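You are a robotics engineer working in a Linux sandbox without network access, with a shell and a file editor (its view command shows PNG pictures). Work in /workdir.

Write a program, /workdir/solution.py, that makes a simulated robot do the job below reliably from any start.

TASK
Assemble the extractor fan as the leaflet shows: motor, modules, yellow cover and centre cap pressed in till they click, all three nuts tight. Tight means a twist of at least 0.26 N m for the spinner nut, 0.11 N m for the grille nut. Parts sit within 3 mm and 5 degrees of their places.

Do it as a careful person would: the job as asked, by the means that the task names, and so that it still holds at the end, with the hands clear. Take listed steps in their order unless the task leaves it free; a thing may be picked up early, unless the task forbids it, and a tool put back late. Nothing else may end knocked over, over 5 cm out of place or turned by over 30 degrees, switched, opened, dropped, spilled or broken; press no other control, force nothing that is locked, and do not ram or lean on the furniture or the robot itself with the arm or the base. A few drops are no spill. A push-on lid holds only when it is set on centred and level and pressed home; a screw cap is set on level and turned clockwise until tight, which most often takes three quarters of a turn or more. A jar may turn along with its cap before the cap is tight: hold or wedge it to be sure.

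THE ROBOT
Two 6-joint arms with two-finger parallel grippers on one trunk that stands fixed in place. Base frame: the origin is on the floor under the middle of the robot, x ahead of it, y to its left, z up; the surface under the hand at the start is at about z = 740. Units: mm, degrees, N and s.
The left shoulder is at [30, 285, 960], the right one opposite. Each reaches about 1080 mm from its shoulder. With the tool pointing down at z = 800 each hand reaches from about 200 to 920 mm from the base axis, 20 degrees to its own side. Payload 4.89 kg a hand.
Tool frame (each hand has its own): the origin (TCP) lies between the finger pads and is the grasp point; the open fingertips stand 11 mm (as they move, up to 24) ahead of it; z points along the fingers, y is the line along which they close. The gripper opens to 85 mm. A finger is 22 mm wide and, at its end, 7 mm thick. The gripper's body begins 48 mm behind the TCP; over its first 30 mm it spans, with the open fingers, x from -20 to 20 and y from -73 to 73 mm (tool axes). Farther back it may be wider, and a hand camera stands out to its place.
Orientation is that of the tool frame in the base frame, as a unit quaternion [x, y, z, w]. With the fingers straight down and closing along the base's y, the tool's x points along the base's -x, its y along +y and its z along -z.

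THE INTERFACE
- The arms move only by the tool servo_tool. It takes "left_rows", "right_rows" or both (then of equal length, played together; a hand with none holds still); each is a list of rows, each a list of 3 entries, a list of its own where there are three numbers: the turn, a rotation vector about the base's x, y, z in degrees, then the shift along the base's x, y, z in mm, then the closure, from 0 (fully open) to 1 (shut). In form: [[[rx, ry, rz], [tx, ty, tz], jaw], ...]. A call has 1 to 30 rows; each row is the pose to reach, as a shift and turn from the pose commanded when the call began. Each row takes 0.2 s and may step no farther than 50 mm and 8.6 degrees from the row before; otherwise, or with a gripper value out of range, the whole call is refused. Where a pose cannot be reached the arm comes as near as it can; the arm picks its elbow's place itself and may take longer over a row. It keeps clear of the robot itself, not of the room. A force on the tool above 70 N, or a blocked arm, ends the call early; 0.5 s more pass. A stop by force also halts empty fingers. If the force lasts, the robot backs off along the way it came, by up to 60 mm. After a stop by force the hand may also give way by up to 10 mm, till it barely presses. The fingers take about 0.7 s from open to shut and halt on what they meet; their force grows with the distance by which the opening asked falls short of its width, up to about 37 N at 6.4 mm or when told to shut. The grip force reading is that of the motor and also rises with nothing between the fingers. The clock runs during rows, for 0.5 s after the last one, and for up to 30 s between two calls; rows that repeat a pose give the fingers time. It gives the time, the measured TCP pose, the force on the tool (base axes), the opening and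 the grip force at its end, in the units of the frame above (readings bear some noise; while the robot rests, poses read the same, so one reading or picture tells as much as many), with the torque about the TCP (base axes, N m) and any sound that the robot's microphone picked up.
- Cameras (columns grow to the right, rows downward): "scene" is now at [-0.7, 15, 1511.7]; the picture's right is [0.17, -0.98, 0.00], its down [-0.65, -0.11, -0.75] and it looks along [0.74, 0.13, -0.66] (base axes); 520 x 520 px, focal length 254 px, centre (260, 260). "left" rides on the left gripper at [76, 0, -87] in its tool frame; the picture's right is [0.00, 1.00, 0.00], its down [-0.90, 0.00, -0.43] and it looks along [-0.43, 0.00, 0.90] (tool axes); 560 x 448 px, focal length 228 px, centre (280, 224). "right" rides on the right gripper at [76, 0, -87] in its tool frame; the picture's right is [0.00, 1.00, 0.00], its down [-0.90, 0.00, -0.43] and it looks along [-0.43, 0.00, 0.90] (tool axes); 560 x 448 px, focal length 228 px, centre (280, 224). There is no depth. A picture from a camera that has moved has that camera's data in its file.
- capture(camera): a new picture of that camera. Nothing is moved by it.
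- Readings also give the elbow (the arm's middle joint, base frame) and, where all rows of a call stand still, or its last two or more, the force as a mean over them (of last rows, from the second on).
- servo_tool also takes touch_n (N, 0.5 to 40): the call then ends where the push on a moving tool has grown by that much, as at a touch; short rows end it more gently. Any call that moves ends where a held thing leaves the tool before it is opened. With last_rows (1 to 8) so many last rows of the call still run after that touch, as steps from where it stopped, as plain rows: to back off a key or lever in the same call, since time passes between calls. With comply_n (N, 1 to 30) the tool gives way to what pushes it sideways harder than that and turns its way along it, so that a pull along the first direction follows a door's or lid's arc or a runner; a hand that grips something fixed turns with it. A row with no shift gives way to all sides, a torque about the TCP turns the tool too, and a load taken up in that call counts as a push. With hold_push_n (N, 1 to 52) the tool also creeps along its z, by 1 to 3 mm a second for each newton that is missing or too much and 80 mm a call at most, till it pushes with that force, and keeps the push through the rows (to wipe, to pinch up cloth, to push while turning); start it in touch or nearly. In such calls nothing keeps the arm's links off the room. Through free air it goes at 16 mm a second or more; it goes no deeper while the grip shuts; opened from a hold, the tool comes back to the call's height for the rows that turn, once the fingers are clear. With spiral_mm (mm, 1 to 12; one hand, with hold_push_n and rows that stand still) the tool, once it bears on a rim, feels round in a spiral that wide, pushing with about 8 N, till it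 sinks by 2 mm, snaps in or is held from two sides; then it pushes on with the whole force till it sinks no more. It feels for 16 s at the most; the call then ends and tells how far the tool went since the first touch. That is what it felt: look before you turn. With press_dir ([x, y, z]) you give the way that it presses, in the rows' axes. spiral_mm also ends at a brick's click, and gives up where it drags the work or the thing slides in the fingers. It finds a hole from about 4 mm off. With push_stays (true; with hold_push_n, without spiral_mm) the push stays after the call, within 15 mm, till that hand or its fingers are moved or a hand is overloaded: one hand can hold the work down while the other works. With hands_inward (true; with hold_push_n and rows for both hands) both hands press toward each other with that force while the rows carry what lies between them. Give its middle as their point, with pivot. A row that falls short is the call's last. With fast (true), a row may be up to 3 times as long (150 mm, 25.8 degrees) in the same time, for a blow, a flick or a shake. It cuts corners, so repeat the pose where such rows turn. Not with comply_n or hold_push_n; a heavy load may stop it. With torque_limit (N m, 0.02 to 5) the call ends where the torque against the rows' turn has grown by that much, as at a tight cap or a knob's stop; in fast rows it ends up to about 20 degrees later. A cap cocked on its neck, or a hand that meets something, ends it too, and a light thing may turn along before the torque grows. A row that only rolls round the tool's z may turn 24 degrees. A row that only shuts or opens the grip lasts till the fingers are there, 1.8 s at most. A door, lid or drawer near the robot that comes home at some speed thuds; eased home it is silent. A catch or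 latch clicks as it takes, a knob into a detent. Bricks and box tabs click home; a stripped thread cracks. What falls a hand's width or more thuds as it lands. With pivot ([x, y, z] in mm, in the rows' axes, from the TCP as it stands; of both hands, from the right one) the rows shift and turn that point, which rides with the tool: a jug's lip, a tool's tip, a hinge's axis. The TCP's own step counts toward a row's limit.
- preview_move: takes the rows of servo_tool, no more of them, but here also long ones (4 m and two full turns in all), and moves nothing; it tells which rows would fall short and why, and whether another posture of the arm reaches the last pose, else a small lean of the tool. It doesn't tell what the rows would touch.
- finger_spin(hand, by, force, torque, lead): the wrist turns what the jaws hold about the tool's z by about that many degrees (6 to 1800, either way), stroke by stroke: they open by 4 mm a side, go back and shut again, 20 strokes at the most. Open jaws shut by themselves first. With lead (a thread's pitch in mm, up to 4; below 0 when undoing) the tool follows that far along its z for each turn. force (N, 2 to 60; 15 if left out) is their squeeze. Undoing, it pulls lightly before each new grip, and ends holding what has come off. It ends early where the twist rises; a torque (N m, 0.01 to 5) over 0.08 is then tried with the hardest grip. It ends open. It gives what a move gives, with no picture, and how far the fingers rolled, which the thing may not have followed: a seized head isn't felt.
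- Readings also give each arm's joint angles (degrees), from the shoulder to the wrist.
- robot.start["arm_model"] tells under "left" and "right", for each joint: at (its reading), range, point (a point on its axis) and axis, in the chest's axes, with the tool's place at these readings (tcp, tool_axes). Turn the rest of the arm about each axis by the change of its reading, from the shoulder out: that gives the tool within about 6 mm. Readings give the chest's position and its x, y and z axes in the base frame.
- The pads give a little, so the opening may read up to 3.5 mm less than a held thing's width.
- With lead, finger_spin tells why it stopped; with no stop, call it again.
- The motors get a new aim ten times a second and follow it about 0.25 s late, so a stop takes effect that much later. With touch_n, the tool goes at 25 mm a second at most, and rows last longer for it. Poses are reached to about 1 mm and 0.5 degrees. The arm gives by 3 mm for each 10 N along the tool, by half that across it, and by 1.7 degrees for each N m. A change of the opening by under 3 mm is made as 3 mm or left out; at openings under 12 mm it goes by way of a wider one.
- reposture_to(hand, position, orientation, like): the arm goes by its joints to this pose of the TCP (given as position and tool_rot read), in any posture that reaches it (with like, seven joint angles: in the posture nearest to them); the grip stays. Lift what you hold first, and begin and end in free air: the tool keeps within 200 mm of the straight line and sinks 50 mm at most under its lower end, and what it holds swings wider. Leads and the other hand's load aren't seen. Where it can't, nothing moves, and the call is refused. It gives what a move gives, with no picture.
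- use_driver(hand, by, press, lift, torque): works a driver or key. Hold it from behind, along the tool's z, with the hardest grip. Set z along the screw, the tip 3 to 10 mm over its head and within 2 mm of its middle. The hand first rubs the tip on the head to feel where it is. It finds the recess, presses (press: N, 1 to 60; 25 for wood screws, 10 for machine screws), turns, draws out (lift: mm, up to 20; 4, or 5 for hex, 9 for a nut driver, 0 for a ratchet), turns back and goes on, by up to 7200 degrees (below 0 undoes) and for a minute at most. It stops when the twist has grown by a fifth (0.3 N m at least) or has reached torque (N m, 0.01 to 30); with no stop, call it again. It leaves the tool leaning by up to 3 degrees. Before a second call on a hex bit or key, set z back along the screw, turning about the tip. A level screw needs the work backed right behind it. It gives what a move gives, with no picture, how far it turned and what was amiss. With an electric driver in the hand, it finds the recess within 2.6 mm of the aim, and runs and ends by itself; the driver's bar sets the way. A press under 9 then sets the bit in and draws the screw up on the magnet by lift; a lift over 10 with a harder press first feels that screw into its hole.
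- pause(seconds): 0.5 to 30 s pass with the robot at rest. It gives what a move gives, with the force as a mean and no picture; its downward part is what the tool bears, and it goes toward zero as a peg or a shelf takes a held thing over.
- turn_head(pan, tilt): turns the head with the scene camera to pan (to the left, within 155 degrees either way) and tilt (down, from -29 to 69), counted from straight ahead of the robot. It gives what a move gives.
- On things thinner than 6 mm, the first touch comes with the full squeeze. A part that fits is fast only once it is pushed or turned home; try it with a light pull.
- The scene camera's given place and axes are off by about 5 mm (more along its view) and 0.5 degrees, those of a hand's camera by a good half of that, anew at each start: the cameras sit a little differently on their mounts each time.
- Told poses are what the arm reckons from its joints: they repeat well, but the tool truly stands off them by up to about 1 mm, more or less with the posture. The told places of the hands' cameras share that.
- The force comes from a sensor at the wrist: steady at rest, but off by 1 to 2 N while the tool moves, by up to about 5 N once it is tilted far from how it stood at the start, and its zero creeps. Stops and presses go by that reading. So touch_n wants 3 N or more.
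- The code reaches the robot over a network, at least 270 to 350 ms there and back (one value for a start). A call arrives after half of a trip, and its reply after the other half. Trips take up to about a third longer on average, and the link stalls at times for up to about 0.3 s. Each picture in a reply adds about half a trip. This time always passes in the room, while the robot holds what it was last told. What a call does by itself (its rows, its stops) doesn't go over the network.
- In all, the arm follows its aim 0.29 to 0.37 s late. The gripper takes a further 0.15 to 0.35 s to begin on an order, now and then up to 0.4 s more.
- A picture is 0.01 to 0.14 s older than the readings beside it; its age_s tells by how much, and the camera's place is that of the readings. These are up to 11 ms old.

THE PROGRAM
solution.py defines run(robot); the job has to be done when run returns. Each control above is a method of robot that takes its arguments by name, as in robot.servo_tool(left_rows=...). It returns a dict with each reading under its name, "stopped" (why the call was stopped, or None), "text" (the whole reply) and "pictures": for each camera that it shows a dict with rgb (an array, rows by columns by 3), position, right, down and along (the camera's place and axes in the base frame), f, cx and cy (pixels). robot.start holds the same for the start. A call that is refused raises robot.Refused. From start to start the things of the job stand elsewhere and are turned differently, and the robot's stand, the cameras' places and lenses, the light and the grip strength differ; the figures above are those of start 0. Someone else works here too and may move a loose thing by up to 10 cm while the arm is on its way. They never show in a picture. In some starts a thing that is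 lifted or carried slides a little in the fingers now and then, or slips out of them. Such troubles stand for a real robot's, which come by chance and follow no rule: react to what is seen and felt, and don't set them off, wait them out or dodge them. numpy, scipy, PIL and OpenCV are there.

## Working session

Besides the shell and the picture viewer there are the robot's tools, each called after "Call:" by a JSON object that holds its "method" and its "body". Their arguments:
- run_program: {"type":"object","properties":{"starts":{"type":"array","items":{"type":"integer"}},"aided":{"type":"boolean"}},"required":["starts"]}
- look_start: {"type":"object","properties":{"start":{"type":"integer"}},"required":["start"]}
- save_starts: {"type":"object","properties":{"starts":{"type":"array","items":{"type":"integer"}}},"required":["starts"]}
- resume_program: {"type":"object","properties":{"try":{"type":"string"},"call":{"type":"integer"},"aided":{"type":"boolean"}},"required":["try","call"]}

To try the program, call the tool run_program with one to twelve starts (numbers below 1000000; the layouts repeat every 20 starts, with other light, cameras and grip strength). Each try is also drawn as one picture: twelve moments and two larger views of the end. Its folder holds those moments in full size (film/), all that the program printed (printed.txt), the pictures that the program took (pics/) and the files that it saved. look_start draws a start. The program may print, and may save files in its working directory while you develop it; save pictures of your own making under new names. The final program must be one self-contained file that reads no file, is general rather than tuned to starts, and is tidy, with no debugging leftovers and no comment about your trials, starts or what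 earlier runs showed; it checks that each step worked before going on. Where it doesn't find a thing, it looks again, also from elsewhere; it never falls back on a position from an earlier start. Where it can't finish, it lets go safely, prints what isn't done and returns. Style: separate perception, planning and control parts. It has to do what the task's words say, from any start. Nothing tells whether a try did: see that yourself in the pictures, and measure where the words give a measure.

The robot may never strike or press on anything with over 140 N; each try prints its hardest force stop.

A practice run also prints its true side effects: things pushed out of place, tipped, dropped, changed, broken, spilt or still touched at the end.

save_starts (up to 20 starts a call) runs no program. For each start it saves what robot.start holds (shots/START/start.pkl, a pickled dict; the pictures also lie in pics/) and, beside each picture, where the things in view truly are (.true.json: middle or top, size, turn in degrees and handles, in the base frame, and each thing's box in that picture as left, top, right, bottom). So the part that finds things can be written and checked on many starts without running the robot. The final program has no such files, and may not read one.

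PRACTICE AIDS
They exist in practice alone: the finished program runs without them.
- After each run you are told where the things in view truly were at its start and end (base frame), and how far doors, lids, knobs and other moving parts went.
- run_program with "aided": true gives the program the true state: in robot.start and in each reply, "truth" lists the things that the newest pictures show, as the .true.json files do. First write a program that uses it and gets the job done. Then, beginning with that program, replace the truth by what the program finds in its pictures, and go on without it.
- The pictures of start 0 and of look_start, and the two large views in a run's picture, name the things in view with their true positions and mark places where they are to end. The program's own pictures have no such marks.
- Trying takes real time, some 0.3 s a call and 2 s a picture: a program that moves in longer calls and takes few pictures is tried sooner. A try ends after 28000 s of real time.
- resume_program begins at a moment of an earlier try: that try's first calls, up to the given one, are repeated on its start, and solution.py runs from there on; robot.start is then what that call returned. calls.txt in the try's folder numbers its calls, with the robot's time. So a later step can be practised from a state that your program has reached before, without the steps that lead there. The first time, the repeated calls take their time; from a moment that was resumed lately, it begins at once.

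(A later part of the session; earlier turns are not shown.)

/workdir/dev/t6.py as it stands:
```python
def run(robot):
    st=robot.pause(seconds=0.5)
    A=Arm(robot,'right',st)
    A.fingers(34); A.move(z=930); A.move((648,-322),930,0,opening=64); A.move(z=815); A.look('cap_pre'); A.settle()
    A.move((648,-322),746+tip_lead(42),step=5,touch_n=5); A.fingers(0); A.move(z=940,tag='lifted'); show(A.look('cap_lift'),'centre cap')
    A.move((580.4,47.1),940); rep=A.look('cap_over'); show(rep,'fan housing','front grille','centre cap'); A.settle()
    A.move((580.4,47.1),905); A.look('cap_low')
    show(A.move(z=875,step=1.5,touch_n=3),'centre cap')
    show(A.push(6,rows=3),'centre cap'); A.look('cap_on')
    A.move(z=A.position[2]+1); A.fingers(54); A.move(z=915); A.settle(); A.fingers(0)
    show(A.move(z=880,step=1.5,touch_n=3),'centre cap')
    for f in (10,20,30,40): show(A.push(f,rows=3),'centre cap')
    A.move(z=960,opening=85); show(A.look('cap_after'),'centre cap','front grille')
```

```bash
cd /workdir && cat src/d_plan.py
```

```text
# ======================================================================================
# Planning
# ======================================================================================

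CLEAR = TABLE + 180.0               # an empty hand at this height passes over the whole fan
CARRY = STUD_TOP + 24.0             # and so does a part with its underside at this height
SURVEY = TABLE + 235.0
REST = (430.0, 430.0, TABLE + 250.0)
VIEWPOINTS = ((600, 280), (780, 280), (640, 0), (460, 280), (460, 20), (660, 480), (800, 60))
ATTEMPTS = 5


class GiveUp(Exception):
    """The job can't be finished."""


def place_of(step, housing):
    return housing[:2] + turned(step.place, housing[3])


def tool_pose(hold, xy, z, yaw):
    """The pose of the hand that puts the underside of what it holds at xy and z."""
    return np.array([*(xy - turned(hold, yaw)), z - hold[2], yaw])


def finger_room(part, pose, yaw, others, housing):
    """The least distance between the open gripper and anything that stands high enough."""
    half, tips = part.width / 2 + 8.0, pose[2] + part.grip
    outline = [(x, side * (half + y), tips + z) for side in (-1, 1) for x, y, z in (
        (-11, 0, 0), (11, 0, 0), (-11, 8, 0), (11, 8, 0), (-13, 20, 36), (13, 20, 36),
        (-20, 45, 55), (20, 45, 55))] + [(-100, 0, tips + 85)]
    bodies = [(other.pose, other.part.size, other.part.ways) for other in others]
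    bodies.append((housing, (220, 200, 124), 2))
    room = 99.0
    for x, y, z in outline:
        point = pose[:2] + turned((x, y), yaw)
        for at, size, angular in bodies:
            if z < at[2] + size[2] + 3.0:
                local = np.abs(turned(point - at[:2], -at[3]))
                room = min(room, max(local - np.array(size[:2]) / 2) if angular
                           else np.hypot(*local) - size[0] / 2)
    return room


def fitting_yaws(arm, step, housing, turn):
    """(cost, yaw) for each yaw of the hand that fits a part held turned by 'turn'."""
    place, part = place_of(step, housing), step.part
    middle, outward = arm.middle_yaw(place), place - housing[:2]
    best_view = math.degrees(math.atan2(outward[1], outward[0])) if any(step.place) else middle
    ways = part.ways or 24
    options = []
    for k in range(ways):
        yaw = arm.wrist_yaw(place, housing[3] - turn + 360.0 * k / ways)
        if yaw is not None:
            other_way_round = 400.0 if part.ways and k else 0.0
            view = 0.0 if part.ways and not any(step.place) else abs(wrap(yaw - best_view))
            options.append((view + 0.2 * abs(yaw - middle) + other_way_round, yaw))
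    return options


def grasp_yaw(arm, sighting, others, housing, step=None):
    """The yaw for taking a part: room for the fingers first, then a good way of fitting it."""
    part, pose = sighting.part, sighting.pose
    if part.sides:
        yaws = [pose[3] + 360.0 * k / part.sides for k in range(part.sides)]
    elif part.ways:
        yaws = [pose[3] + 90.0 * k for k in range(4)]
    else:
        yaws = np.arange(-120.0, 121.0, 15.0)
    options = []
    for yaw in yaws:
        yaw = arm.wrist_yaw(pose, yaw)
        if yaw is None:
            continue
        cost = 0.5 * abs(yaw) + 100.0 * max(0.0, 8.0 - finger_room(part, pose, yaw, others, housing))
        if step is not None and part.ways:
            cost += min(fitting_yaws(arm, step, housing, pose[3] - yaw))[0]
        options.append((cost, yaw))
    return min(options)[1]


class Job:
    def __init__(self, robot):
        self.left, self.right = Arm(robot, "left"), Arm(robot, "right")
        self.eyes = Eyes()
        self.housing = None
        self.sightings = []
        self.fitted = []
        self.calibrated = set()
        self.taken_from = None
        self.handover = None

    def run(self):
        try:
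            self.find_housing()
            for step in STEPS:
                self.carry_out(step)
                self.fitted.append(step)
            print("The fan is assembled.")
        except (GiveUp, Setback) as reason:
            names = ", ".join(step.part.name for step in STEPS[len(self.fitted):])
            print(f"Stopped: {reason}. Not done: {names}.")
        for arm in (self.left, self.right):
            self.recover(arm)
            self.rest(arm)

    def carry_out(self, step):
        for _ in range(ATTEMPTS):
            try:
                arm, hold = self.fetch(step)
                self.insert(arm, step, hold)
                self.secure(arm, step)
                return
            except Setback as reason:
                print(f"Trying the {step.part.name} again: {reason}.")
                for arm in (self.left, self.right):
                    self.recover(arm)
        raise GiveUp(f"the {step.part.name} could not be fitted")

    # ---- sharing the work between the hands

    def rest(self, arm):
        pose = np.array([REST[0], REST[1] * arm.sign, REST[2], 0.0])
        if np.abs(arm.aim - pose).max() > 10.0:
            arm.go(pose, CLEAR, FULL_OPENING)

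    def engage(self, arm):
        """Gets the other hand out of the way and makes sure that this one's camera is known."""
        other = self.left if arm is self.right else self.right
        if other.aim[1] * other.sign < 330.0 or apart(other.aim, self.housing) < 350.0:
            self.rest(other)
        if arm.side not in self.calibrated:
            self.calibrate(arm)
        return arm

    def hand_for(self, *spots):
        """The hand that reaches all the spots most easily, or None."""
        able = [arm for arm in (self.left, self.right)
                if all(arm.reaches(spot, SURVEY - 20.0) for spot in spots)]
        return min(able, key=lambda arm: sum(apart(spot, arm.axis) for spot in spots), default=None)

    def recover(self, arm):
        """Puts back what the hand holds and takes the hand up."""
        try:
            if arm.held is not None:
                self.put_down(arm, *self.taken_from)
            if arm.aim[2] < CLEAR - 5.0:
                arm.rise(CLEAR)
        except Setback:
            arm.release(min(arm.gap + 12.0, FULL_OPENING))

    # ---- looking

    def look(self, arm):
        return self.eyes.view(arm.side, arm.picture(), arm.pose, arm.rotation, arm.gap)

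    def look_from(self, arm, xy, z=SURVEY, yaw=0.0):
        arm.go((*arm.within_reach(xy, z), z, yaw), CLEAR, FULL_OPENING)
        return self.look(arm)

    def find_housing(self):
        for arm in (self.right, self.left):
            for x, y in ((680, 0), (560, -100), (800, -100), (680, 200)):
                self.rest(self.left if arm is self.right else self.right)
                view = self.look_from(arm, (x, y * arm.sign), SURVEY + 15.0)
                self.housing = self.eyes.housing(view, self.housing, self.fitted, anywhere=True)
                if self.housing is not None:
                    return
        raise GiveUp("the housing was not found")

    def calibrate(self, arm):
        """Looks at the housing from all round the hand's axis, to learn how the camera sits."""
        spot = arm.within_reach(self.housing, SURVEY)
        middle = arm.middle_yaw(spot)
        views = [self.look_from(arm, spot, z, middle + yaw)
                 for z, yaw in ((CLEAR, 115.0), (CLEAR, -115.0), (CLEAR, 0.0), (SURVEY, 0.0))]
        housing = self.eyes.calibrate(views, self.housing, self.fitted)
        if housing is None:
            self.find_housing()
            raise Setback("the housing was not where it had been seen")
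        self.housing = housing
        self.calibrated.add(arm.side)

    def wanted(self):
        return [step.part for step in STEPS[len(self.fitted):]]

    def note(self, sighting):
        """Keeps the best sightings, as many of each part as are still to be fitted."""
        known = [other for other in self.sightings if apart(other.pose, sighting.pose) < 15.0]
        if all(sighting.score > other.score for other in known):
            self.sightings = [other for other in self.sightings if other not in known] + [sighting]
        self.sightings.sort(key=lambda other: -other.score)

    def forget(self, sighting):
        self.sightings = [other for other in self.sightings if other is not sighting]

    def locate(self, part):
        """Where the part was last seen; looks over the table for it if that isn't known."""
        arms = (self.left, self.right) if part in (SCREEN, GRILLE) else (self.right, self.left)
        tour = [(arm, (x, y * arm.sign)) for arm in arms for x, y in VIEWPOINTS]
        while True:
            for sighting in self.sightings:
                if sighting.part is part:
                    return sighting
            if not tour:
                raise GiveUp(f"the {part.name} was not found")
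            arm, spot = tour.pop(0)
            view = self.look_from(self.engage(arm), spot)
            for sighting in self.eyes.survey(view, set(self.wanted()), self.housing):
                self.note(sighting)

    # ---- taking and putting down

    def fetch(self, step):
        """Takes the part in a hand that reaches its place, by way of the other hand if need be."""
        sighting = self.locate(step.part)
        place = place_of(step, self.housing)
        if self.hand_for(place) is None or self.hand_for(sighting.pose) is None:
            raise GiveUp(f"the {step.part.name} or its place is out of reach")
        if self.hand_for(sighting.pose, place) is None:
            arm = self.engage(self.hand_for(sighting.pose))
            spot = self.handover_spot(arm)
            hold = self.take(arm, sighting)
            sighting = self.put_down(arm, hold, np.array([*spot, TABLE, arm.aim[3] + hold[3]]))
        arm = self.engage(self.hand_for(sighting.pose, place))
        if step.part is GRILLE:
            self.see_housing(self.look_from(arm, self.housing, CLEAR + 20.0))
        return arm, self.take(arm, sighting, step)

    def handover_spot(self, arm):
        """A bare spot of the table in front of the housing that both hands reach."""
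        if self.handover is None:
            spots = [self.housing[:2] + (-back, side) for back in (240, 300, 360)
                     for side in (0, -60, 60)]
            spots = [spot for spot in spots
                     if self.left.reaches(spot, SURVEY) and self.right.reaches(spot, SURVEY)]
            view = self.look_from(arm, self.housing[:2] + (-230, 0))
            self.handover = next((spot for spot in spots if self.eyes.bare(view, spot)), None)
        if self.handover is None:
            raise GiveUp("there is no room to pass a part from hand to hand")
        return self.handover

    def take(self, arm, sighting, step=None):
        """Takes the part. Returns the hold: the part's pose in the hand."""
        part = sighting.part
        opening = part.width + 16.0
        for _ in range(4):
            others = [other for other in self.sightings if other is not sighting]
            yaw = grasp_yaw(arm, sighting, others, self.housing, step)
            z = sighting.pose[2] + part.size[2] + 24.0 + tip_lead(opening)
            low = apart(arm.aim, sighting.pose) < 20.0
            arm.go((*sighting.pose[:2], z, yaw), z if low else CLEAR, opening)
            seen = self.eyes.part(self.look(arm), part, sighting.pose, self.housing)
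            self.forget(sighting)
            if seen is None:
                raise Setback("it was not where it had been seen")
            self.note(seen)
            turn = wrap(seen.pose[3] - sighting.pose[3], 360.0 / part.ways) if part.ways else 0.0
            steady = apart(seen.pose, sighting.pose) < 7.0 and abs(turn) < 10.0
            sighting = seen
            if steady:
                break
            if not arm.reaches(seen.pose, CLEAR):
                raise Setback("it has been moved out of this hand's reach")
        else:
            raise Setback("it did not stay in one place")

        pose = sighting.pose
        grip_z = pose[2] + part.grip + tip_lead(part.width)
        self.forget(sighting)
        arm.lower(grip_z, over=(*pose[:2], z, yaw + turn), touch=5.0, step=5.0)
        if arm.pose[2] > grip_z + 2.5:
            raise Setback("the fingers came down on something")
        arm.shut()
        if not arm.grips(part.width):
            arm.release(opening)
            raise Setback("the fingers did not close on it")
        arm.held = part
        along = turned(pose[:2] - arm.pose[:2], -arm.pose[3])[0]
        turn = wrap(pose[3] - arm.pose[3])
        hold = np.array([along, 0.0, pose[2] - arm.pose[2], 90.0 * round(turn / 90) if part.sides else turn])
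        self.taken_from = hold, pose
        return hold

    def put_down(self, arm, hold, pose):
        part = arm.held
        yaw = arm.wrist_yaw(pose, pose[3] - hold[3]) or 0.0
        above = tool_pose(hold, pose[:2], pose[2] + 35.0, yaw)
        arm.go(above, CARRY - hold[2])
        arm.lower(above[2] - 38.0)
        arm.release(part.width + 14.0)
        arm.rise(CLEAR)
        sighting = Sighting(part, np.array([*pose[:3], yaw + hold[3]]), 1.0)
        self.note(sighting)
        return sighting

    # ---- fitting

    def see_housing(self, view):
        housing = self.eyes.housing(view, self.housing, self.fitted)
        if housing is None:
            raise Setback("the housing could not be made out")
        self.housing = housing

    def line_up(self, arm, step, hold, z):
        """Holds the part over its place with its underside at z, till a look bears that out.

        Returns the hold as now seen and the pose of the hand that is right for it.
        """
        def pose_for():
            yaw = min(fitting_yaws(arm, step, self.housing, hold[3]))[1]
            if not step.part.ways and apart(arm.aim, place_of(step, self.housing)) < 10.0:
                yaw = arm.aim[3]
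            return tool_pose(hold, place_of(step, self.housing), z, yaw)

        for _ in range(4):
            pose = pose_for()
            if not arm.reaches(pose, pose[2] - 40.0):
                raise Setback("its place is out of this hand's reach")
            near = apart(arm.aim, pose) < 5.0 and abs(arm.aim[3] - pose[3]) < 5.0
            arm.go(pose, pose[2] if near else CARRY - hold[2])
            view = self.look(arm)
            hold = self.eyes.hold(view, step.part, hold)
            if step.part is not GRILLE:
                self.see_housing(view)
            pose = pose_for()
            if apart(pose, arm.aim) < 5.0 and abs(pose[3] - arm.aim[3]) < 5.0:
                return hold, pose
        raise Setback("it could not be lined up with its place")

    def insert(self, arm, step, hold):
        """Lowers the part into its place, until it rests there."""
        hover, rest = TABLE + step.entry + 14.0, TABLE + step.seat + step.proud
        if hover < CARRY - 35.0:
            hold, _ = self.line_up(arm, step, hold, CARRY)
        else:
            hover = CARRY
        for attempt in range(3):
            hold, pose = self.line_up(arm, step, hold, hover)
            arm.clicked = False
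            arm.lower(rest - hold[2] - 4.0, over=(*pose[:2], arm.aim[2], pose[3]), step=3.0)
            if arm.pose[2] + hold[2] > rest + 1.5:
                arm.sink(rest - hold[2] - 4.0)
            if arm.pose[2] + hold[2] > rest + 1.5:
                arm.push(7.0)
            if arm.pose[2] + hold[2] > rest + 2.5:
                hold = self.eyes.hold(self.look(arm), step.part, hold)
            if arm.pose[2] + hold[2] > rest + 2.5 and attempt == 2:
                arm.push(9.0, spiral_mm=3.0)
            if arm.pose[2] + hold[2] <= rest + 2.5:
                return
            arm.rise(hover - hold[2])
        raise Setback("it did not go into its place")

    def secure(self, arm, step):
        if step.twist:
            self.screw(arm, step)
        elif step.press:
            self.press(arm, step)
        if arm.held is not None:
            arm.release(step.part.width + 10.0)
        arm.rise(max(CLEAR, arm.aim[2] + 40.0))

    def press(self, arm, step):
        """Presses the part home with the shut fingertips; on the motor they are there already."""
        part = step.part
        top = TABLE + step.seat + part.size[2]
        if part is not MOTOR:
            arm.release(part.width + 9.0)
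            arm.rise(top + 10.0 + tip_lead(0.0))
            arm.shut()
            arm.lower(top - 2.0 + tip_lead(0.0), touch=3.0, step=2.0)
        for newtons in (step.press, step.press + 10.0):
            arm.push(newtons, rows=6)
            if arm.clicked if step.clicks else arm.tips < top + 2.0:
                return
        raise Setback("it did not click home")

    def screw(self, arm, step):
        """Runs the nut down clockwise in long strokes, then tightens it slowly by the twist."""
        part = step.part
        xy, middle = arm.aim[:2].copy(), arm.middle_yaw(arm.aim)
        seat_z = TABLE + step.seat + part.grip + tip_lead(part.width)
        goal = min(step.twist + 0.08, 0.30)
        total, slow = 0.0, False

        def regrip(yaw):
            down = min(PITCH * total / 360.0, step.proud)
            arm.regrip((*xy, seat_z + step.proud - down, yaw), part.width + 9.0)
            if not arm.grips(part.width):
                arm.held = None
                raise Setback("it came off its thread")

        while total < 12 * 360.0:
            room = arm.aim[3] - (middle - WRIST_RANGE)
            if slow:
                got, stopped = arm.roll(-min(room, 116.0), 4.0, sink=1.5, torque_limit=goal)
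            else:
                got, stopped = arm.roll(-room, 24.0, sink=PITCH * room / 360.0, torque_limit=0.1)
            total += got
            if slow and stopped:
                break
            slow = stopped or abs(arm.twist) > 0.07
            regrip(arm.aim[3] if slow and room - got > 120.0 else middle + WRIST_RANGE)
        else:
            raise GiveUp(f"the {part.name} did not tighten")
        if total < 3.5 * 360.0:
            raise GiveUp(f"the {part.name} jammed on its thread")
        regrip(max(arm.aim[3], middle - WRIST_RANGE + 100.0))
        arm.roll(-30.0, 2.0, sink=1.5, torque_limit=goal)
        arm.roll(-25.0 if part is SPINNER else -6.0, 3.0, sink=0.5)


def run(robot):
    Job(robot).run()
```

```bash
cd /workdir && cat dev/aid.py && cat dev/truth_eyes.py && cat tools/build.sh && cat tools/pv.py && cat tools/data.py && cat tmp/t7.py && ls runs && ls tmp
```

```text
# ---- dev: truth-backed perception and logging
import pickle, time
NAMES={'motor':'fan motor','impeller':'fan impeller','spinner nut':'spinner nut','humidity sensor':'humidity sensor','timer':'timer module','capacitor':'motor capacitor','terminal cover':'terminal cover','insect screen':'insect screen','grille':'front grille','grille nut':'grille nut','centre cap':'centre cap'}
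STD=('t:','left_','right_','chest','head pan','left joints','right joints','truth','pictures')
_print=print
LOG=open('log.txt','w',buffering=1)
def print(*a):
    _print(*a,file=LOG)
    if a and not str(a[0]).startswith(('  ','STEP')): _print(*a)
class Dev: truth=[]; n=0; t=0; job=None; rows=[]
def tr(name,truth=None): return [t for t in (Dev.truth if truth is None else truth) if t['name']==name]
def tpose(t,part=None):
    yaw=t['yaw']
    if part is not None and part.ways: yaw=-90+wrap(yaw+90,360/part.ways)
    return np.array([*t['centre'][:2],t['foot_top_z'][0],yaw],float)
class Spy:
    def __init__(s,robot): s.r=robot; s.start=robot.start; s.Refused=robot.Refused
    def __getattr__(s,name):
        f=getattr(s.r,name)
        def call(**k):
            rep=f(**k); Dev.n+=1; Dev.t=rep.get('t',Dev.t); Dev.truth=rep.get('truth') or []
            if name!='capture':
                side='left' if 'left_rows' in k or k.get('hand')=='left' else 'right'
                ex=[l[:60]+'..'+l[-25:] if len(l)>90 else l for l in rep['text'].split('\n') if not l.startswith(STD)]
                o={a:round(b,2) for a,b in k.items() if not a.endswith('rows') and a!='hand'}
                arm=getattr(Dev.job,side); x=Rotation.from_quat(rep[side+'_tool_rot']).apply([-1,0,0])
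                step=STEPS[min(len(Dev.job.fitted),len(STEPS)-1)]
                p=rep[side+'_position']
                T=sorted(tr(NAMES[step.part.name]),key=lambda t:apart(t['centre'],p))[:1]+tr('fan housing')
                print(f"  #{Dev.n} t={rep['t']} {side[0]} n={len(k.get(side+'_rows',[]))} p={p} y={math.degrees(math.atan2(x[1],x[0])):.0f} F={rep[side+'_ft_force']} Tz={rep[side+'_ft_torque'][2]} g={rep[side+'_finger_gap']}/{rep[side+'_finger_force']:.0f}",o or '',ex or '','|',*[f"{t['name'][-4:]}{[int(v) for v in (*t['centre'][:2],t['foot_top_z'][0],t['yaw'],t['tilt'])]}" for t in T])
            return rep
        return call
_look=Job.look
def look(self,arm):
    P=arm.picture(); step=STEPS[min(len(self.fitted),len(STEPS)-1)]
    name=f"v{Dev.n:03d}"
    pickle.dump(dict(pic=P,side=arm.side,pose=arm.pose,q=arm.rotation.as_quat(),gap=arm.gap,truth=Dev.truth,fitted=len(self.fitted),held=arm.held and arm.held.name,t=Dev.t),open(name+'.pkl','wb'))
    v=self.eyes.view(arm.side,P,arm.pose,arm.rotation,arm.gap); v.truth=Dev.truth; v.name=name
    print(f"  #{Dev.n} look {arm.side} {step.part.name}")
    return v
Job.look=look
_carry=Job.carry_out
def carry_out(self,step):
    print(f"STEP {step.part.name} t={Dev.t} call {Dev.n}"); _carry(self,step)
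Job.carry_out=carry_out
def run(robot):
    Dev.job=Job(Spy(robot)); Dev.job.run()
    print('END t',Dev.t,'cpu',round(time.process_time()))
@dataclass(eq=False)
class Sighting:
    part: Part
    pose: np.ndarray
    score: float
class V: pass
class Eyes:
    def view(s,side,P,pose,rot,gap): v=V(); v.pose=pose.copy(); return v
    def housing(s,v,guess,fitted,anywhere=False):
        T=tr('fan housing',v.truth)
        return tpose(T[0]) if T else (None if anywhere else guess)
    def calibrate(s,views,h,fitted): return s.housing(views[-1],h,fitted)
    def survey(s,v,parts,h):
        return [Sighting(p,tpose(t,p),0.9) for p in parts for t in tr(NAMES[p.name],v.truth) if t['foot_top_z'][0]<750 and t['tilt']<8]
    def part(s,v,part,near,h):
        return min(s.survey(v,[part],h),key=lambda q:apart(q.pose,near),default=None)
    def hold(s,v,part,hold):
        T=sorted(tr(NAMES[part.name],v.truth),key=lambda t:apart(t['centre'],v.pose))[:1]
        if not T: return hold
        p=tpose(T[0]); new=np.array([*turned(p[:2]-v.pose[:2],-v.pose[3]),p[2]-v.pose[2],hold[3]+(wrap(p[3]-v.pose[3]-hold[3],90) if part.ways else 0)])
        print('  HOLD',part.name,(new-hold).round(1),'tilt',T[0]['tilt'])
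        return np.where(np.abs(new-hold)>1.3,new,hold)
    def bare(s,v,spot): return True
#!/bin/bash
cd /workdir
case "$1" in
 truth) cat src/a_kit.py dev/truth_eyes.py src/c_control.py src/d_plan.py dev/aid.py;;
 log) cat src/a_kit.py src/b_see.py src/c_control.py src/d_plan.py dev/aid.py;;
 *) cat src/a_kit.py src/b_see.py src/c_control.py src/d_plan.py;;
esac > solution.py
python3 -c "import ast;ast.parse(open('solution.py').read())" && python3 -m pyflakes solution.py 2>/dev/null; wc -l solution.py
import sys,time; sys.path.insert(0,'/workdir/tools')
from data import *
from PIL import Image
exec(open('/workdir/src/a_kit.py').read()); exec(compile(open('/workdir/src/b_see.py').read(),'b_see','exec'))
NAMES={'motor':'fan motor','impeller':'fan impeller','spinner nut':'spinner nut','humidity sensor':'humidity sensor','timer':'timer module','capacitor':'motor capacitor','terminal cover':'terminal cover','insect screen':'insect screen','grille':'front grille','grille nut':'grille nut','centre cap':'centre cap'}
PARTS={s.part.name:s.part for s in STEPS}
np.set_printoptions(suppress=True,precision=2,linewidth=170)
def told_mount(d):
    P=d['pic']; r=Rotation.from_quat(d['q'])
    return r.inv().apply(np.array(P['position'])-d['pose'][:3]),r.inv()*Rotation.from_matrix(np.array([P['right'],P['down'],P['along']]).T)
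def mkview(d,mount=None):
    v=View(d['side'],d['pic'],d['pose'],Rotation.from_quat(d['q']),d['gap'],told_mount(d) if mount is None else mount); v.d=d; return v
def tposes(d,name): return [np.array([*t['centre'][:2],t['foot_top_z'][0],t['yaw']],float) for t in d['truth'] if t['name']==NAMES.get(name,name)]
def overlay(v,items,scale=3,half=None,at=None,gamma=.75):
    im=(255*(v.d['pic']['rgb']/255.)**gamma).astype(np.uint8); im[v.clear==0]//=2
    im=cv2.resize(im,None,fx=scale,fy=scale,interpolation=cv2.INTER_CUBIC)
    for model,pose in items:
        m=match(v,model,pose)
        if m is None: continue
        uv=v.project(placed(m.points,pose)); e=np.abs(((uv-m.targets)*m.normals).sum(1))
        for u,s,e in zip(uv,m.strengths,e):
            cv2.circle(im,tuple(np.round(((u+.5)*scale-.5)*16).astype(int)),16,(255,0,255) if s>.5 and e<.7 else (0,255,255),-1,cv2.LINE_AA,4)
    if half:
        c=(v.project(np.array([at[:3]]))[0]*scale).astype(int) if at is not None else np.array([280,230])*scale
        h=int(half*scale); im=np.pad(im,((h,h),(h,h),(0,0))); c=np.clip(c,0,np.array([560,448])*scale).astype(int); im=im[c[1]:c[1]+2*h,c[0]:c[0]+2*h]
    return np.ascontiguousarray(im)
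def label(im,t): cv2.putText(im,t,(3,13),0,.45,(255,0,0),1,cv2.LINE_AA); return im
def sheet(ims,cols,out='/workdir/tmp/a.png'):
    ims=list(ims)
    while len(ims)%cols: ims.append(np.zeros_like(ims[0]))
    Image.fromarray(np.vstack([np.hstack(ims[i:i+cols]) for i in range(0,len(ims),cols)])).save(out)

import os,itertools
def runof(d): return d['f'].split('/')[-2]
MOUNTS={}
for f in glob.glob('/workdir/tmp/mounts*.pkl'): MOUNTS.update(pickle.load(open(f,'rb')))
def cview(d): return mkview(d,MOUNTS.get((runof(d),d['side'])))
def inhand(e,v): return np.array([*turned(e[:2],-v.hand[3]),e[2],wrap(e[3])])
import pickle,glob,numpy as np
def load(f): d=pickle.load(open(f,'rb')); d['f']=f; return d
def index(pat='runs/02[01]_*/v*.pkl'):
    out=[]
    for f in sorted(glob.glob('/workdir/'+pat)):
        d=load(f); out.append({k:d[k] for k in('f','side','pose','gap','fitted','held')})
    return out
from pv import *
R=sum([pickle.load(open(f'tmp/rows{k}.pkl','rb')) for k in(0,1)],[])
q=lambda a:np.percentile(a,[0,5,50,95,100],axis=0).T.round(2).tolist()
for n in PARTS:
    for sv in(True,False):
        T=[r for r in R if r['part']==n and r['survey']==sv and r['e']<4 and r['shown']>.5]; F=sorted([r for r in R if r['part']==n and r['survey']==sv and r['e']>8 and r['shown']>.5],key=lambda r:-r['score'])
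        if T: print(n,'S' if sv else 'C',len(T),'maxk',max(r['k'] for r in T),'score',q([r['score'] for r in T])[:3],'tint',[[a[0],a[2],a[4]] for a in q([r['ins'] for r in T])],'false',[(round(float(r['score']),2),r['other'][1][-8:] if r['other'][0]<25 else '') for r in F[:3]])
O=np.array([r['out'] for r in R if r['e']<4]); print(q(O))
002_start5
003_start5
004_start3
005_start3
006_start3
007_start3
008_start3
009_start3
010_start3
011_start3
012_start3
013_start3
014_start3
015_start3
016_start3
017_start3
018_start3
019_start3
020_start20
020_start28
020_start31
021_start21
021_start22
021_start24
021_start26
021_start27
021_start29
021_start30
021_start32
021_start33
021_start34
021_start36
021_start37
a.png
all.png
b.png
c.png
d.png
h.pkl
mounts020_start20.pkl
mounts020_start28.pkl
o1
o2
p0.png
p1.png
rows0.pkl
rows1.pkl
t1.py
t2.py
t3.py
t4.py
t5.py
t6.py
t7.py
t8.py
```

```bash
cd /workdir && cat tmp/t6.py && cat tools/calall.py && cat tools/vm.py && cat tools/lg.sh && ./py tmp/t7.py; ls -la tmp/mounts*; nproc; free -g
```

```text
from pv import *
I=index(); rows=[]
C=[i for i in I if not i['held'] and (i['pose'][2]>960 or i['pose'][2]<880)]
for i in C[int(sys.argv[1])::2]:
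    d=load(i['f'])
    if (runof(d),d['side']) not in MOUNTS or not tposes(d,'fan housing'): continue
    v=cview(d); h=tposes(d,'fan housing')[0]; v=v.without([placed(block(224,204,0,75).corners(),h),placed(block(190,190,60,124).corners(),h)])
    survey=d['pose'][2]>960
    if survey and abs(d['pose'][3])>1: continue
    for part in PARTS.values():
        M=MODELS[part]; T=[t for t in tposes(d,part.name) if t[2]<750]
        if not survey and part is not STEPS[d['fitted']].part: continue
        t0=time.time(); coarse=2 if part in(GRILLE,SCREEN) else 1
        yaws=np.arange(0,360/part.ways,3. if part is GRILLE else 7.5) if part.ways else np.zeros(1)
        mid=np.array([*(v.hand[:2]+turned((-20,0),v.hand[3])),744,0])
        for k,p in enumerate(scan(v,M,mid,240 if survey else 110,yaws,keep=5,coarse=coarse)):
            q,m=fit(v,M,p)
            if m is None: continue
            hull=[placed(M.shapes[0].corners(),q)]; ins=tint(v,v.silhouette(hull,-1)); out=tint(v,v.silhouette([bulk(part,q)],9)-v.silhouette([bulk(part,q)],3))
            if ins is None or out is None: continue
            e=min([apart(q,t) for t in T],default=999)
            other=min([(apart(q,t['centre']),t['name']) for t in d['truth'] if 'centre' in t])
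            rows.append(dict(f=d['f'],part=part.name,survey=survey,k=k,e=e,score=m.score,shown=m.shown,ins=ins,out=out,pose=q,other=other,dt=time.time()-t0))
        for t in T:
            if np.abs(t-mid)[:2].max()<(230 if survey else 100) and v.shows(v.project(t[None,:3]))[0] and not any(r['f']==d['f'] and r['part']==part.name and apart(r['pose'],t)<5 for r in rows): print('missed',d['f'][14:],part.name,t,v.project(t[None,:3]))
pickle.dump(rows,open(f'tmp/rows{sys.argv[1]}.pkl','wb'))
from pv import *
I=index(sys.argv[2] if len(sys.argv)>2 else 'runs/02[01]_*/v*.pkl'); out={}; k=int(sys.argv[1])
for n,(run,g) in enumerate(itertools.groupby(I,key=runof)):
    if n%2!=k: continue
    g=list(g)
    for side in('right','left'):
        c=[i for i in g if i['side']==side]
        j=[j for j in range(len(c)-3) if abs(abs(c[j]['pose'][3]-c[j+1]['pose'][3])-230)<3 and abs(c[j]['pose'][2]-920)<2]
        if not j: continue
        ds=[load(i['f']) for i in c[j[0]:j[0]+4]]; M=told_mount(load(c[0]['f'])); vs=[mkview(d,M) for d in ds]; t=tposes(ds[0],'fan housing')[0]
        m,p,s=calibrate(vs,fan_model(STEPS[:ds[0]['fitted']]),t+(1,1,0,.5),M); out[run,side]=m
        print(run,side,ds[0]['fitted'],m[0],(m[1]*M[1].inv()).as_rotvec(degrees=True),p-t,round(s,2))
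pickle.dump(out,open(f'/workdir/tmp/mounts{min(out)[0]}.pkl','wb'))
import sys,pickle,numpy as np,cv2
from PIL import Image
# vm.py out cols scale crop(x0,y0,x1,y1 or -) files
out,cols,s,crop=sys.argv[1],int(sys.argv[2]),float(sys.argv[3]),sys.argv[4]
ims=[]
for f in sys.argv[5:]:
    d=pickle.load(open(f,'rb')); im=d['pic']['rgb']
    if crop!='-':
        x0,y0,x1,y1=map(int,crop.split(',')); im=im[y0:y1,x0:x1]
    im=cv2.resize(im,None,fx=s,fy=s,interpolation=cv2.INTER_CUBIC if s>1 else cv2.INTER_AREA)
    cv2.putText(im,f"{f.split('/')[-1][:-4]} {d['side'][0]} f{d['fitted']} {d['held'] or ''} z{d['pose'][2]:.0f}",(3,12),0,.42,(255,0,255),1,cv2.LINE_AA)
    ims.append(im)
while len(ims)%cols: ims.append(np.zeros_like(ims[0]))
Image.fromarray(np.vstack([np.hstack(ims[i:i+cols]) for i in range(0,len(ims),cols)])).save(out)
#!/bin/bash
# lg.sh rundir from to
awk -v a=$2 -v b=$3 '{ if (match($0,/^  #[0-9]+/)) n=substr($0,4,RLENGTH-3)+0; if(n>=a&&n<=b) print}' /workdir/runs/$1/log.txt | sed -E -e "s/\['stopped in row ([0-9]+) \((left|right) hand\): the force on the tool[^]]*\]/TOUCH\1/" -e "s/\['stopped in row ([0-9]+) \((left|right) hand\): the torque[^]]*\]/TORQ\1/" -e "s/, /,/g" -e "s/  +/ /g" -e "s/'//g" -e "s/ t=[0-9.]+//" | cut -c1-${4:-210}
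motor S 10 maxk 3 score [0.49, 0.5, 0.67] tint [[-0.04, -0.01, 0.03], [-0.04, -0.02, 0.03], [4.73, 4.97, 5.3]] false [(0.5, ''), (0.48, 'ntre cap'), (0.48, '')]
motor C 16 maxk 0 score [0.43, 0.55, 0.65] tint [[-0.04, -0.0, 0.05], [-0.08, -0.03, 0.03], [4.39, 4.56, 4.77]] false [(0.33, ''), (0.3, 'ntre cap'), (0.28, 'ntre cap')]
impeller S 19 maxk 0 score [0.74, 0.77, 0.91] tint [[-0.03, 0.01, 0.06], [-0.07, -0.03, 0.02], [4.74, 5.33, 5.57]] false [(0.84, ''), (0.75, ''), (0.74, '')]
impeller C 17 maxk 0 score [0.58, 0.68, 0.84] tint [[-0.05, -0.01, 0.07], [-0.09, -0.01, 0.04], [4.43, 4.7, 5.38]] false [(0.49, ''), (0.47, ''), (0.45, '')]
spinner nut S 15 maxk 2 score [0.76, 0.83, 0.88] tint [[0.75, 0.91, 1.17], [-0.05, 0.01, 0.1], [3.89, 4.4, 4.63]] false [(0.79, 'ille nut'), (0.77, 'apacitor'), (0.71, 'apacitor')]
spinner nut C 16 maxk 1 score [0.65, 0.74, 0.83] tint [[0.96, 1.03, 1.25], [-0.06, 0.0, 0.06], [3.58, 3.78, 3.95]] false [(0.65, 'apacitor'), (0.65, 'apacitor'), (0.65, 'apacitor')]
humidity sensor S 25 maxk 3 score [0.6, 0.73, 0.81] tint [[-0.51, -0.39, -0.06], [0.03, 0.39, 0.52], [4.29, 4.9, 5.54]] false [(0.78, 'r module'), (0.77, 'r module'), (0.76, 'r module')]
humidity sensor C 17 maxk 0 score [0.6, 0.64, 0.72] tint [[-0.61, -0.47, -0.38], [0.42, 0.47, 0.57], [4.2, 4.42, 4.83]] false [(0.72, 'r module'), (0.69, 'r module'), (0.69, 'al cover')]
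timer S 28 maxk 0 score [0.8, 0.81, 0.87] tint [[-0.65, -0.52, -0.26], [-0.52, -0.38, -0.15], [4.67, 5.32, 5.57]] false [(0.6, ''), (0.56, 'al cover'), (0.56, 'al cover')]
timer C 18 maxk 0 score [0.65, 0.65, 0.8] tint [[-0.71, -0.64, -0.53], [-0.55, -0.47, -0.4], [4.44, 4.65, 4.86]] false [(0.44, 'r module'), (0.44, ''), (0.41, 'r module')]
capacitor S 17 maxk 4 score [0.49, 0.53, 0.75] tint [[-0.14, -0.0, 0.05], [-0.05, 0.0, 0.15], [3.76, 5.0, 5.58]] false [(0.64, ' leaflet'), (0.62, ' leaflet'), (0.53, '')]
capacitor C 16 maxk 0 score [0.53, 0.67, 0.84] tint [[-0.03, 0.01, 0.07], [-0.08, -0.02, 0.04], [3.86, 4.15, 4.35]] false [(0.48, 'ille nut'), (0.48, 'ille nut'), (0.48, 'ille nut')]
terminal cover S 27 maxk 3 score [0.71, 0.73, 0.88] tint [[-0.0, 0.03, 0.28], [-1.23, -0.6, -0.13], [4.85, 5.49, 5.59]] false [(0.77, ''), (0.72, ''), (0.72, '')]
terminal cover C 17 maxk 0 score [0.72, 0.74, 0.91] tint [[0.0, 0.2, 0.29], [-1.24, -1.1, -0.42], [4.77, 5.0, 5.58]] false [(0.88, 'al cover'), (0.6, 'al cover'), (0.59, 'al cover')]
insect screen C 15 maxk 0 score [0.52, 0.53, 0.6] tint [[-0.06, -0.02, 0.04], [-0.1, -0.05, 0.01], [3.4, 3.66, 3.97]] false [(0.41, 't screen'), (0.4, 't screen'), (0.4, 't screen')]
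grille C 15 maxk 0 score [0.68, 0.72, 0.8] tint [[-0.02, 0.0, 0.06], [-0.1, -0.03, 0.01], [4.94, 5.21, 5.51]] false [(0.37, 't grille'), (0.37, 't grille'), (0.36, 't grille')]
grille nut S 43 maxk 1 score [0.64, 0.68, 0.79] tint [[-0.02, 0.0, 0.09], [-0.12, -0.0, 0.03], [4.64, 5.49, 5.59]] false [(0.71, ''), (0.69, ''), (0.67, 'apacitor')]
grille nut C 46 maxk 1 score [0.63, 0.66, 0.78] tint [[-0.01, 0.03, 0.08], [-0.11, -0.05, 0.0], [4.61, 4.81, 5.07]] false [(0.29, ''), (0.28, 'ille nut'), (0.27, '')]
centre cap S 29 maxk 0 score [0.72, 0.79, 0.9] tint [[-0.04, 0.01, 0.07], [-0.07, -0.03, 0.05], [4.73, 5.36, 5.58]] false [(0.71, 'an motor'), (0.71, 'an motor'), (0.69, '')]
centre cap C 14 maxk 0 score [0.53, 0.7, 0.85] tint [[-0.05, -0.01, 0.07], [-0.09, -0.01, 0.04], [4.63, 4.86, 5.12]] false [(0.29, ''), (0.26, ''), (0.25, '')]
[[-0.26, -0.23, -0.17, 0.07, 0.15], [-0.26, -0.19, 0.13, 0.2, 0.23], [4.12, 4.27, 4.83, 5.27, 5.38]]
-rw-r--r-- 1 agent agent 2436 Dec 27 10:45 tmp/mounts020_start20.pkl
-rw-r--r-- 1 agent agent 2154 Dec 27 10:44 tmp/mounts020_start28.pkl
2
               total        used        free      shared  buff/cache   available
Mem:               3           0           3           0           0           3
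Swap:              0           0           0
```

```bash
cd /workdir && ls runs/021_start21 | tr '\n' ' ' && python3 tools/vm.py tmp/a.png 3 0.9 - $(ls runs/021_start21/v*.pkl | head -12) && cat runs/021_start21/log.txt | grep -E "look|STEP" | head -80 | tr '\n' ';'
```

```text
calls.txt film film.png log.txt pics printed.txt solution.py v003.pkl v005.pkl v007.pkl v009.pkl v011.pkl v013.pkl v015.pkl v019.pkl v021.pkl v027.pkl v031.pkl v036.pkl v039.pkl v045.pkl v049.pkl v074.pkl v078.pkl v080.pkl v082.pkl v093.pkl v097.pkl v099.pkl v108.pkl v112.pkl v114.pkl v125.pkl v129.pkl v131.pkl v141.pkl v143.pkl v145.pkl v147.pkl v149.pkl v153.pkl v158.pkl v160.pkl v164.pkl v170.pkl v175.pkl v179.pkl v204.pkl v206.pkl v210.pkl v233.pkl v237.pkl   #3 look right motor;STEP motor t=6.0 call 3;  #5 look right motor;  #7 look right motor;  #9 look right motor;  #11 look right motor;  #13 look right motor;  #15 look right motor;  #19 look right motor;  #21 look right motor;STEP impeller t=57.4 call 25;  #27 look right impeller;  #31 look right impeller;  #36 look right impeller;  #39 look right impeller;STEP spinner nut t=94.5 call 43;  #45 look right spinner nut;  #49 look right spinner nut;STEP humidity sensor t=195.2 call 72;  #74 look right humidity sensor;  #78 look right humidity sensor;  #80 look right humidity sensor;  #82 look right humidity sensor;STEP timer t=230.6 call 91;  #93 look right timer;  #97 look right timer;  #99 look right timer;STEP capacitor t=259.1 call 106;  #108 look right capacitor;  #112 look right capacitor;  #114 look right capacitor;STEP terminal cover t=295.0 call 123;  #125 look right terminal cover;  #129 look right terminal cover;  #131 look right terminal cover;STEP insect screen t=322.9 call 138;  #141 look left insect screen;  #143 look left insect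 screen;  #145 look left insect screen;  #147 look left insect screen;  #149 look left insect screen;  #153 look left insect screen;STEP grille t=369.5 call 156;  #158 look left grille;  #160 look left grille;  #164 look left grille;STEP grille nut t=396.1 call 167;  #170 look right grille nut;  #175 look right grille nut;  #179 look right grille nut;STEP grille nut t=506.0 call 202;  #204 look right grille nut;  #206 look right grille nut;  #210 look right grille nut;STEP centre cap t=604.6 call 231;  #233 look right centre cap;  #237 look right centre cap;
```

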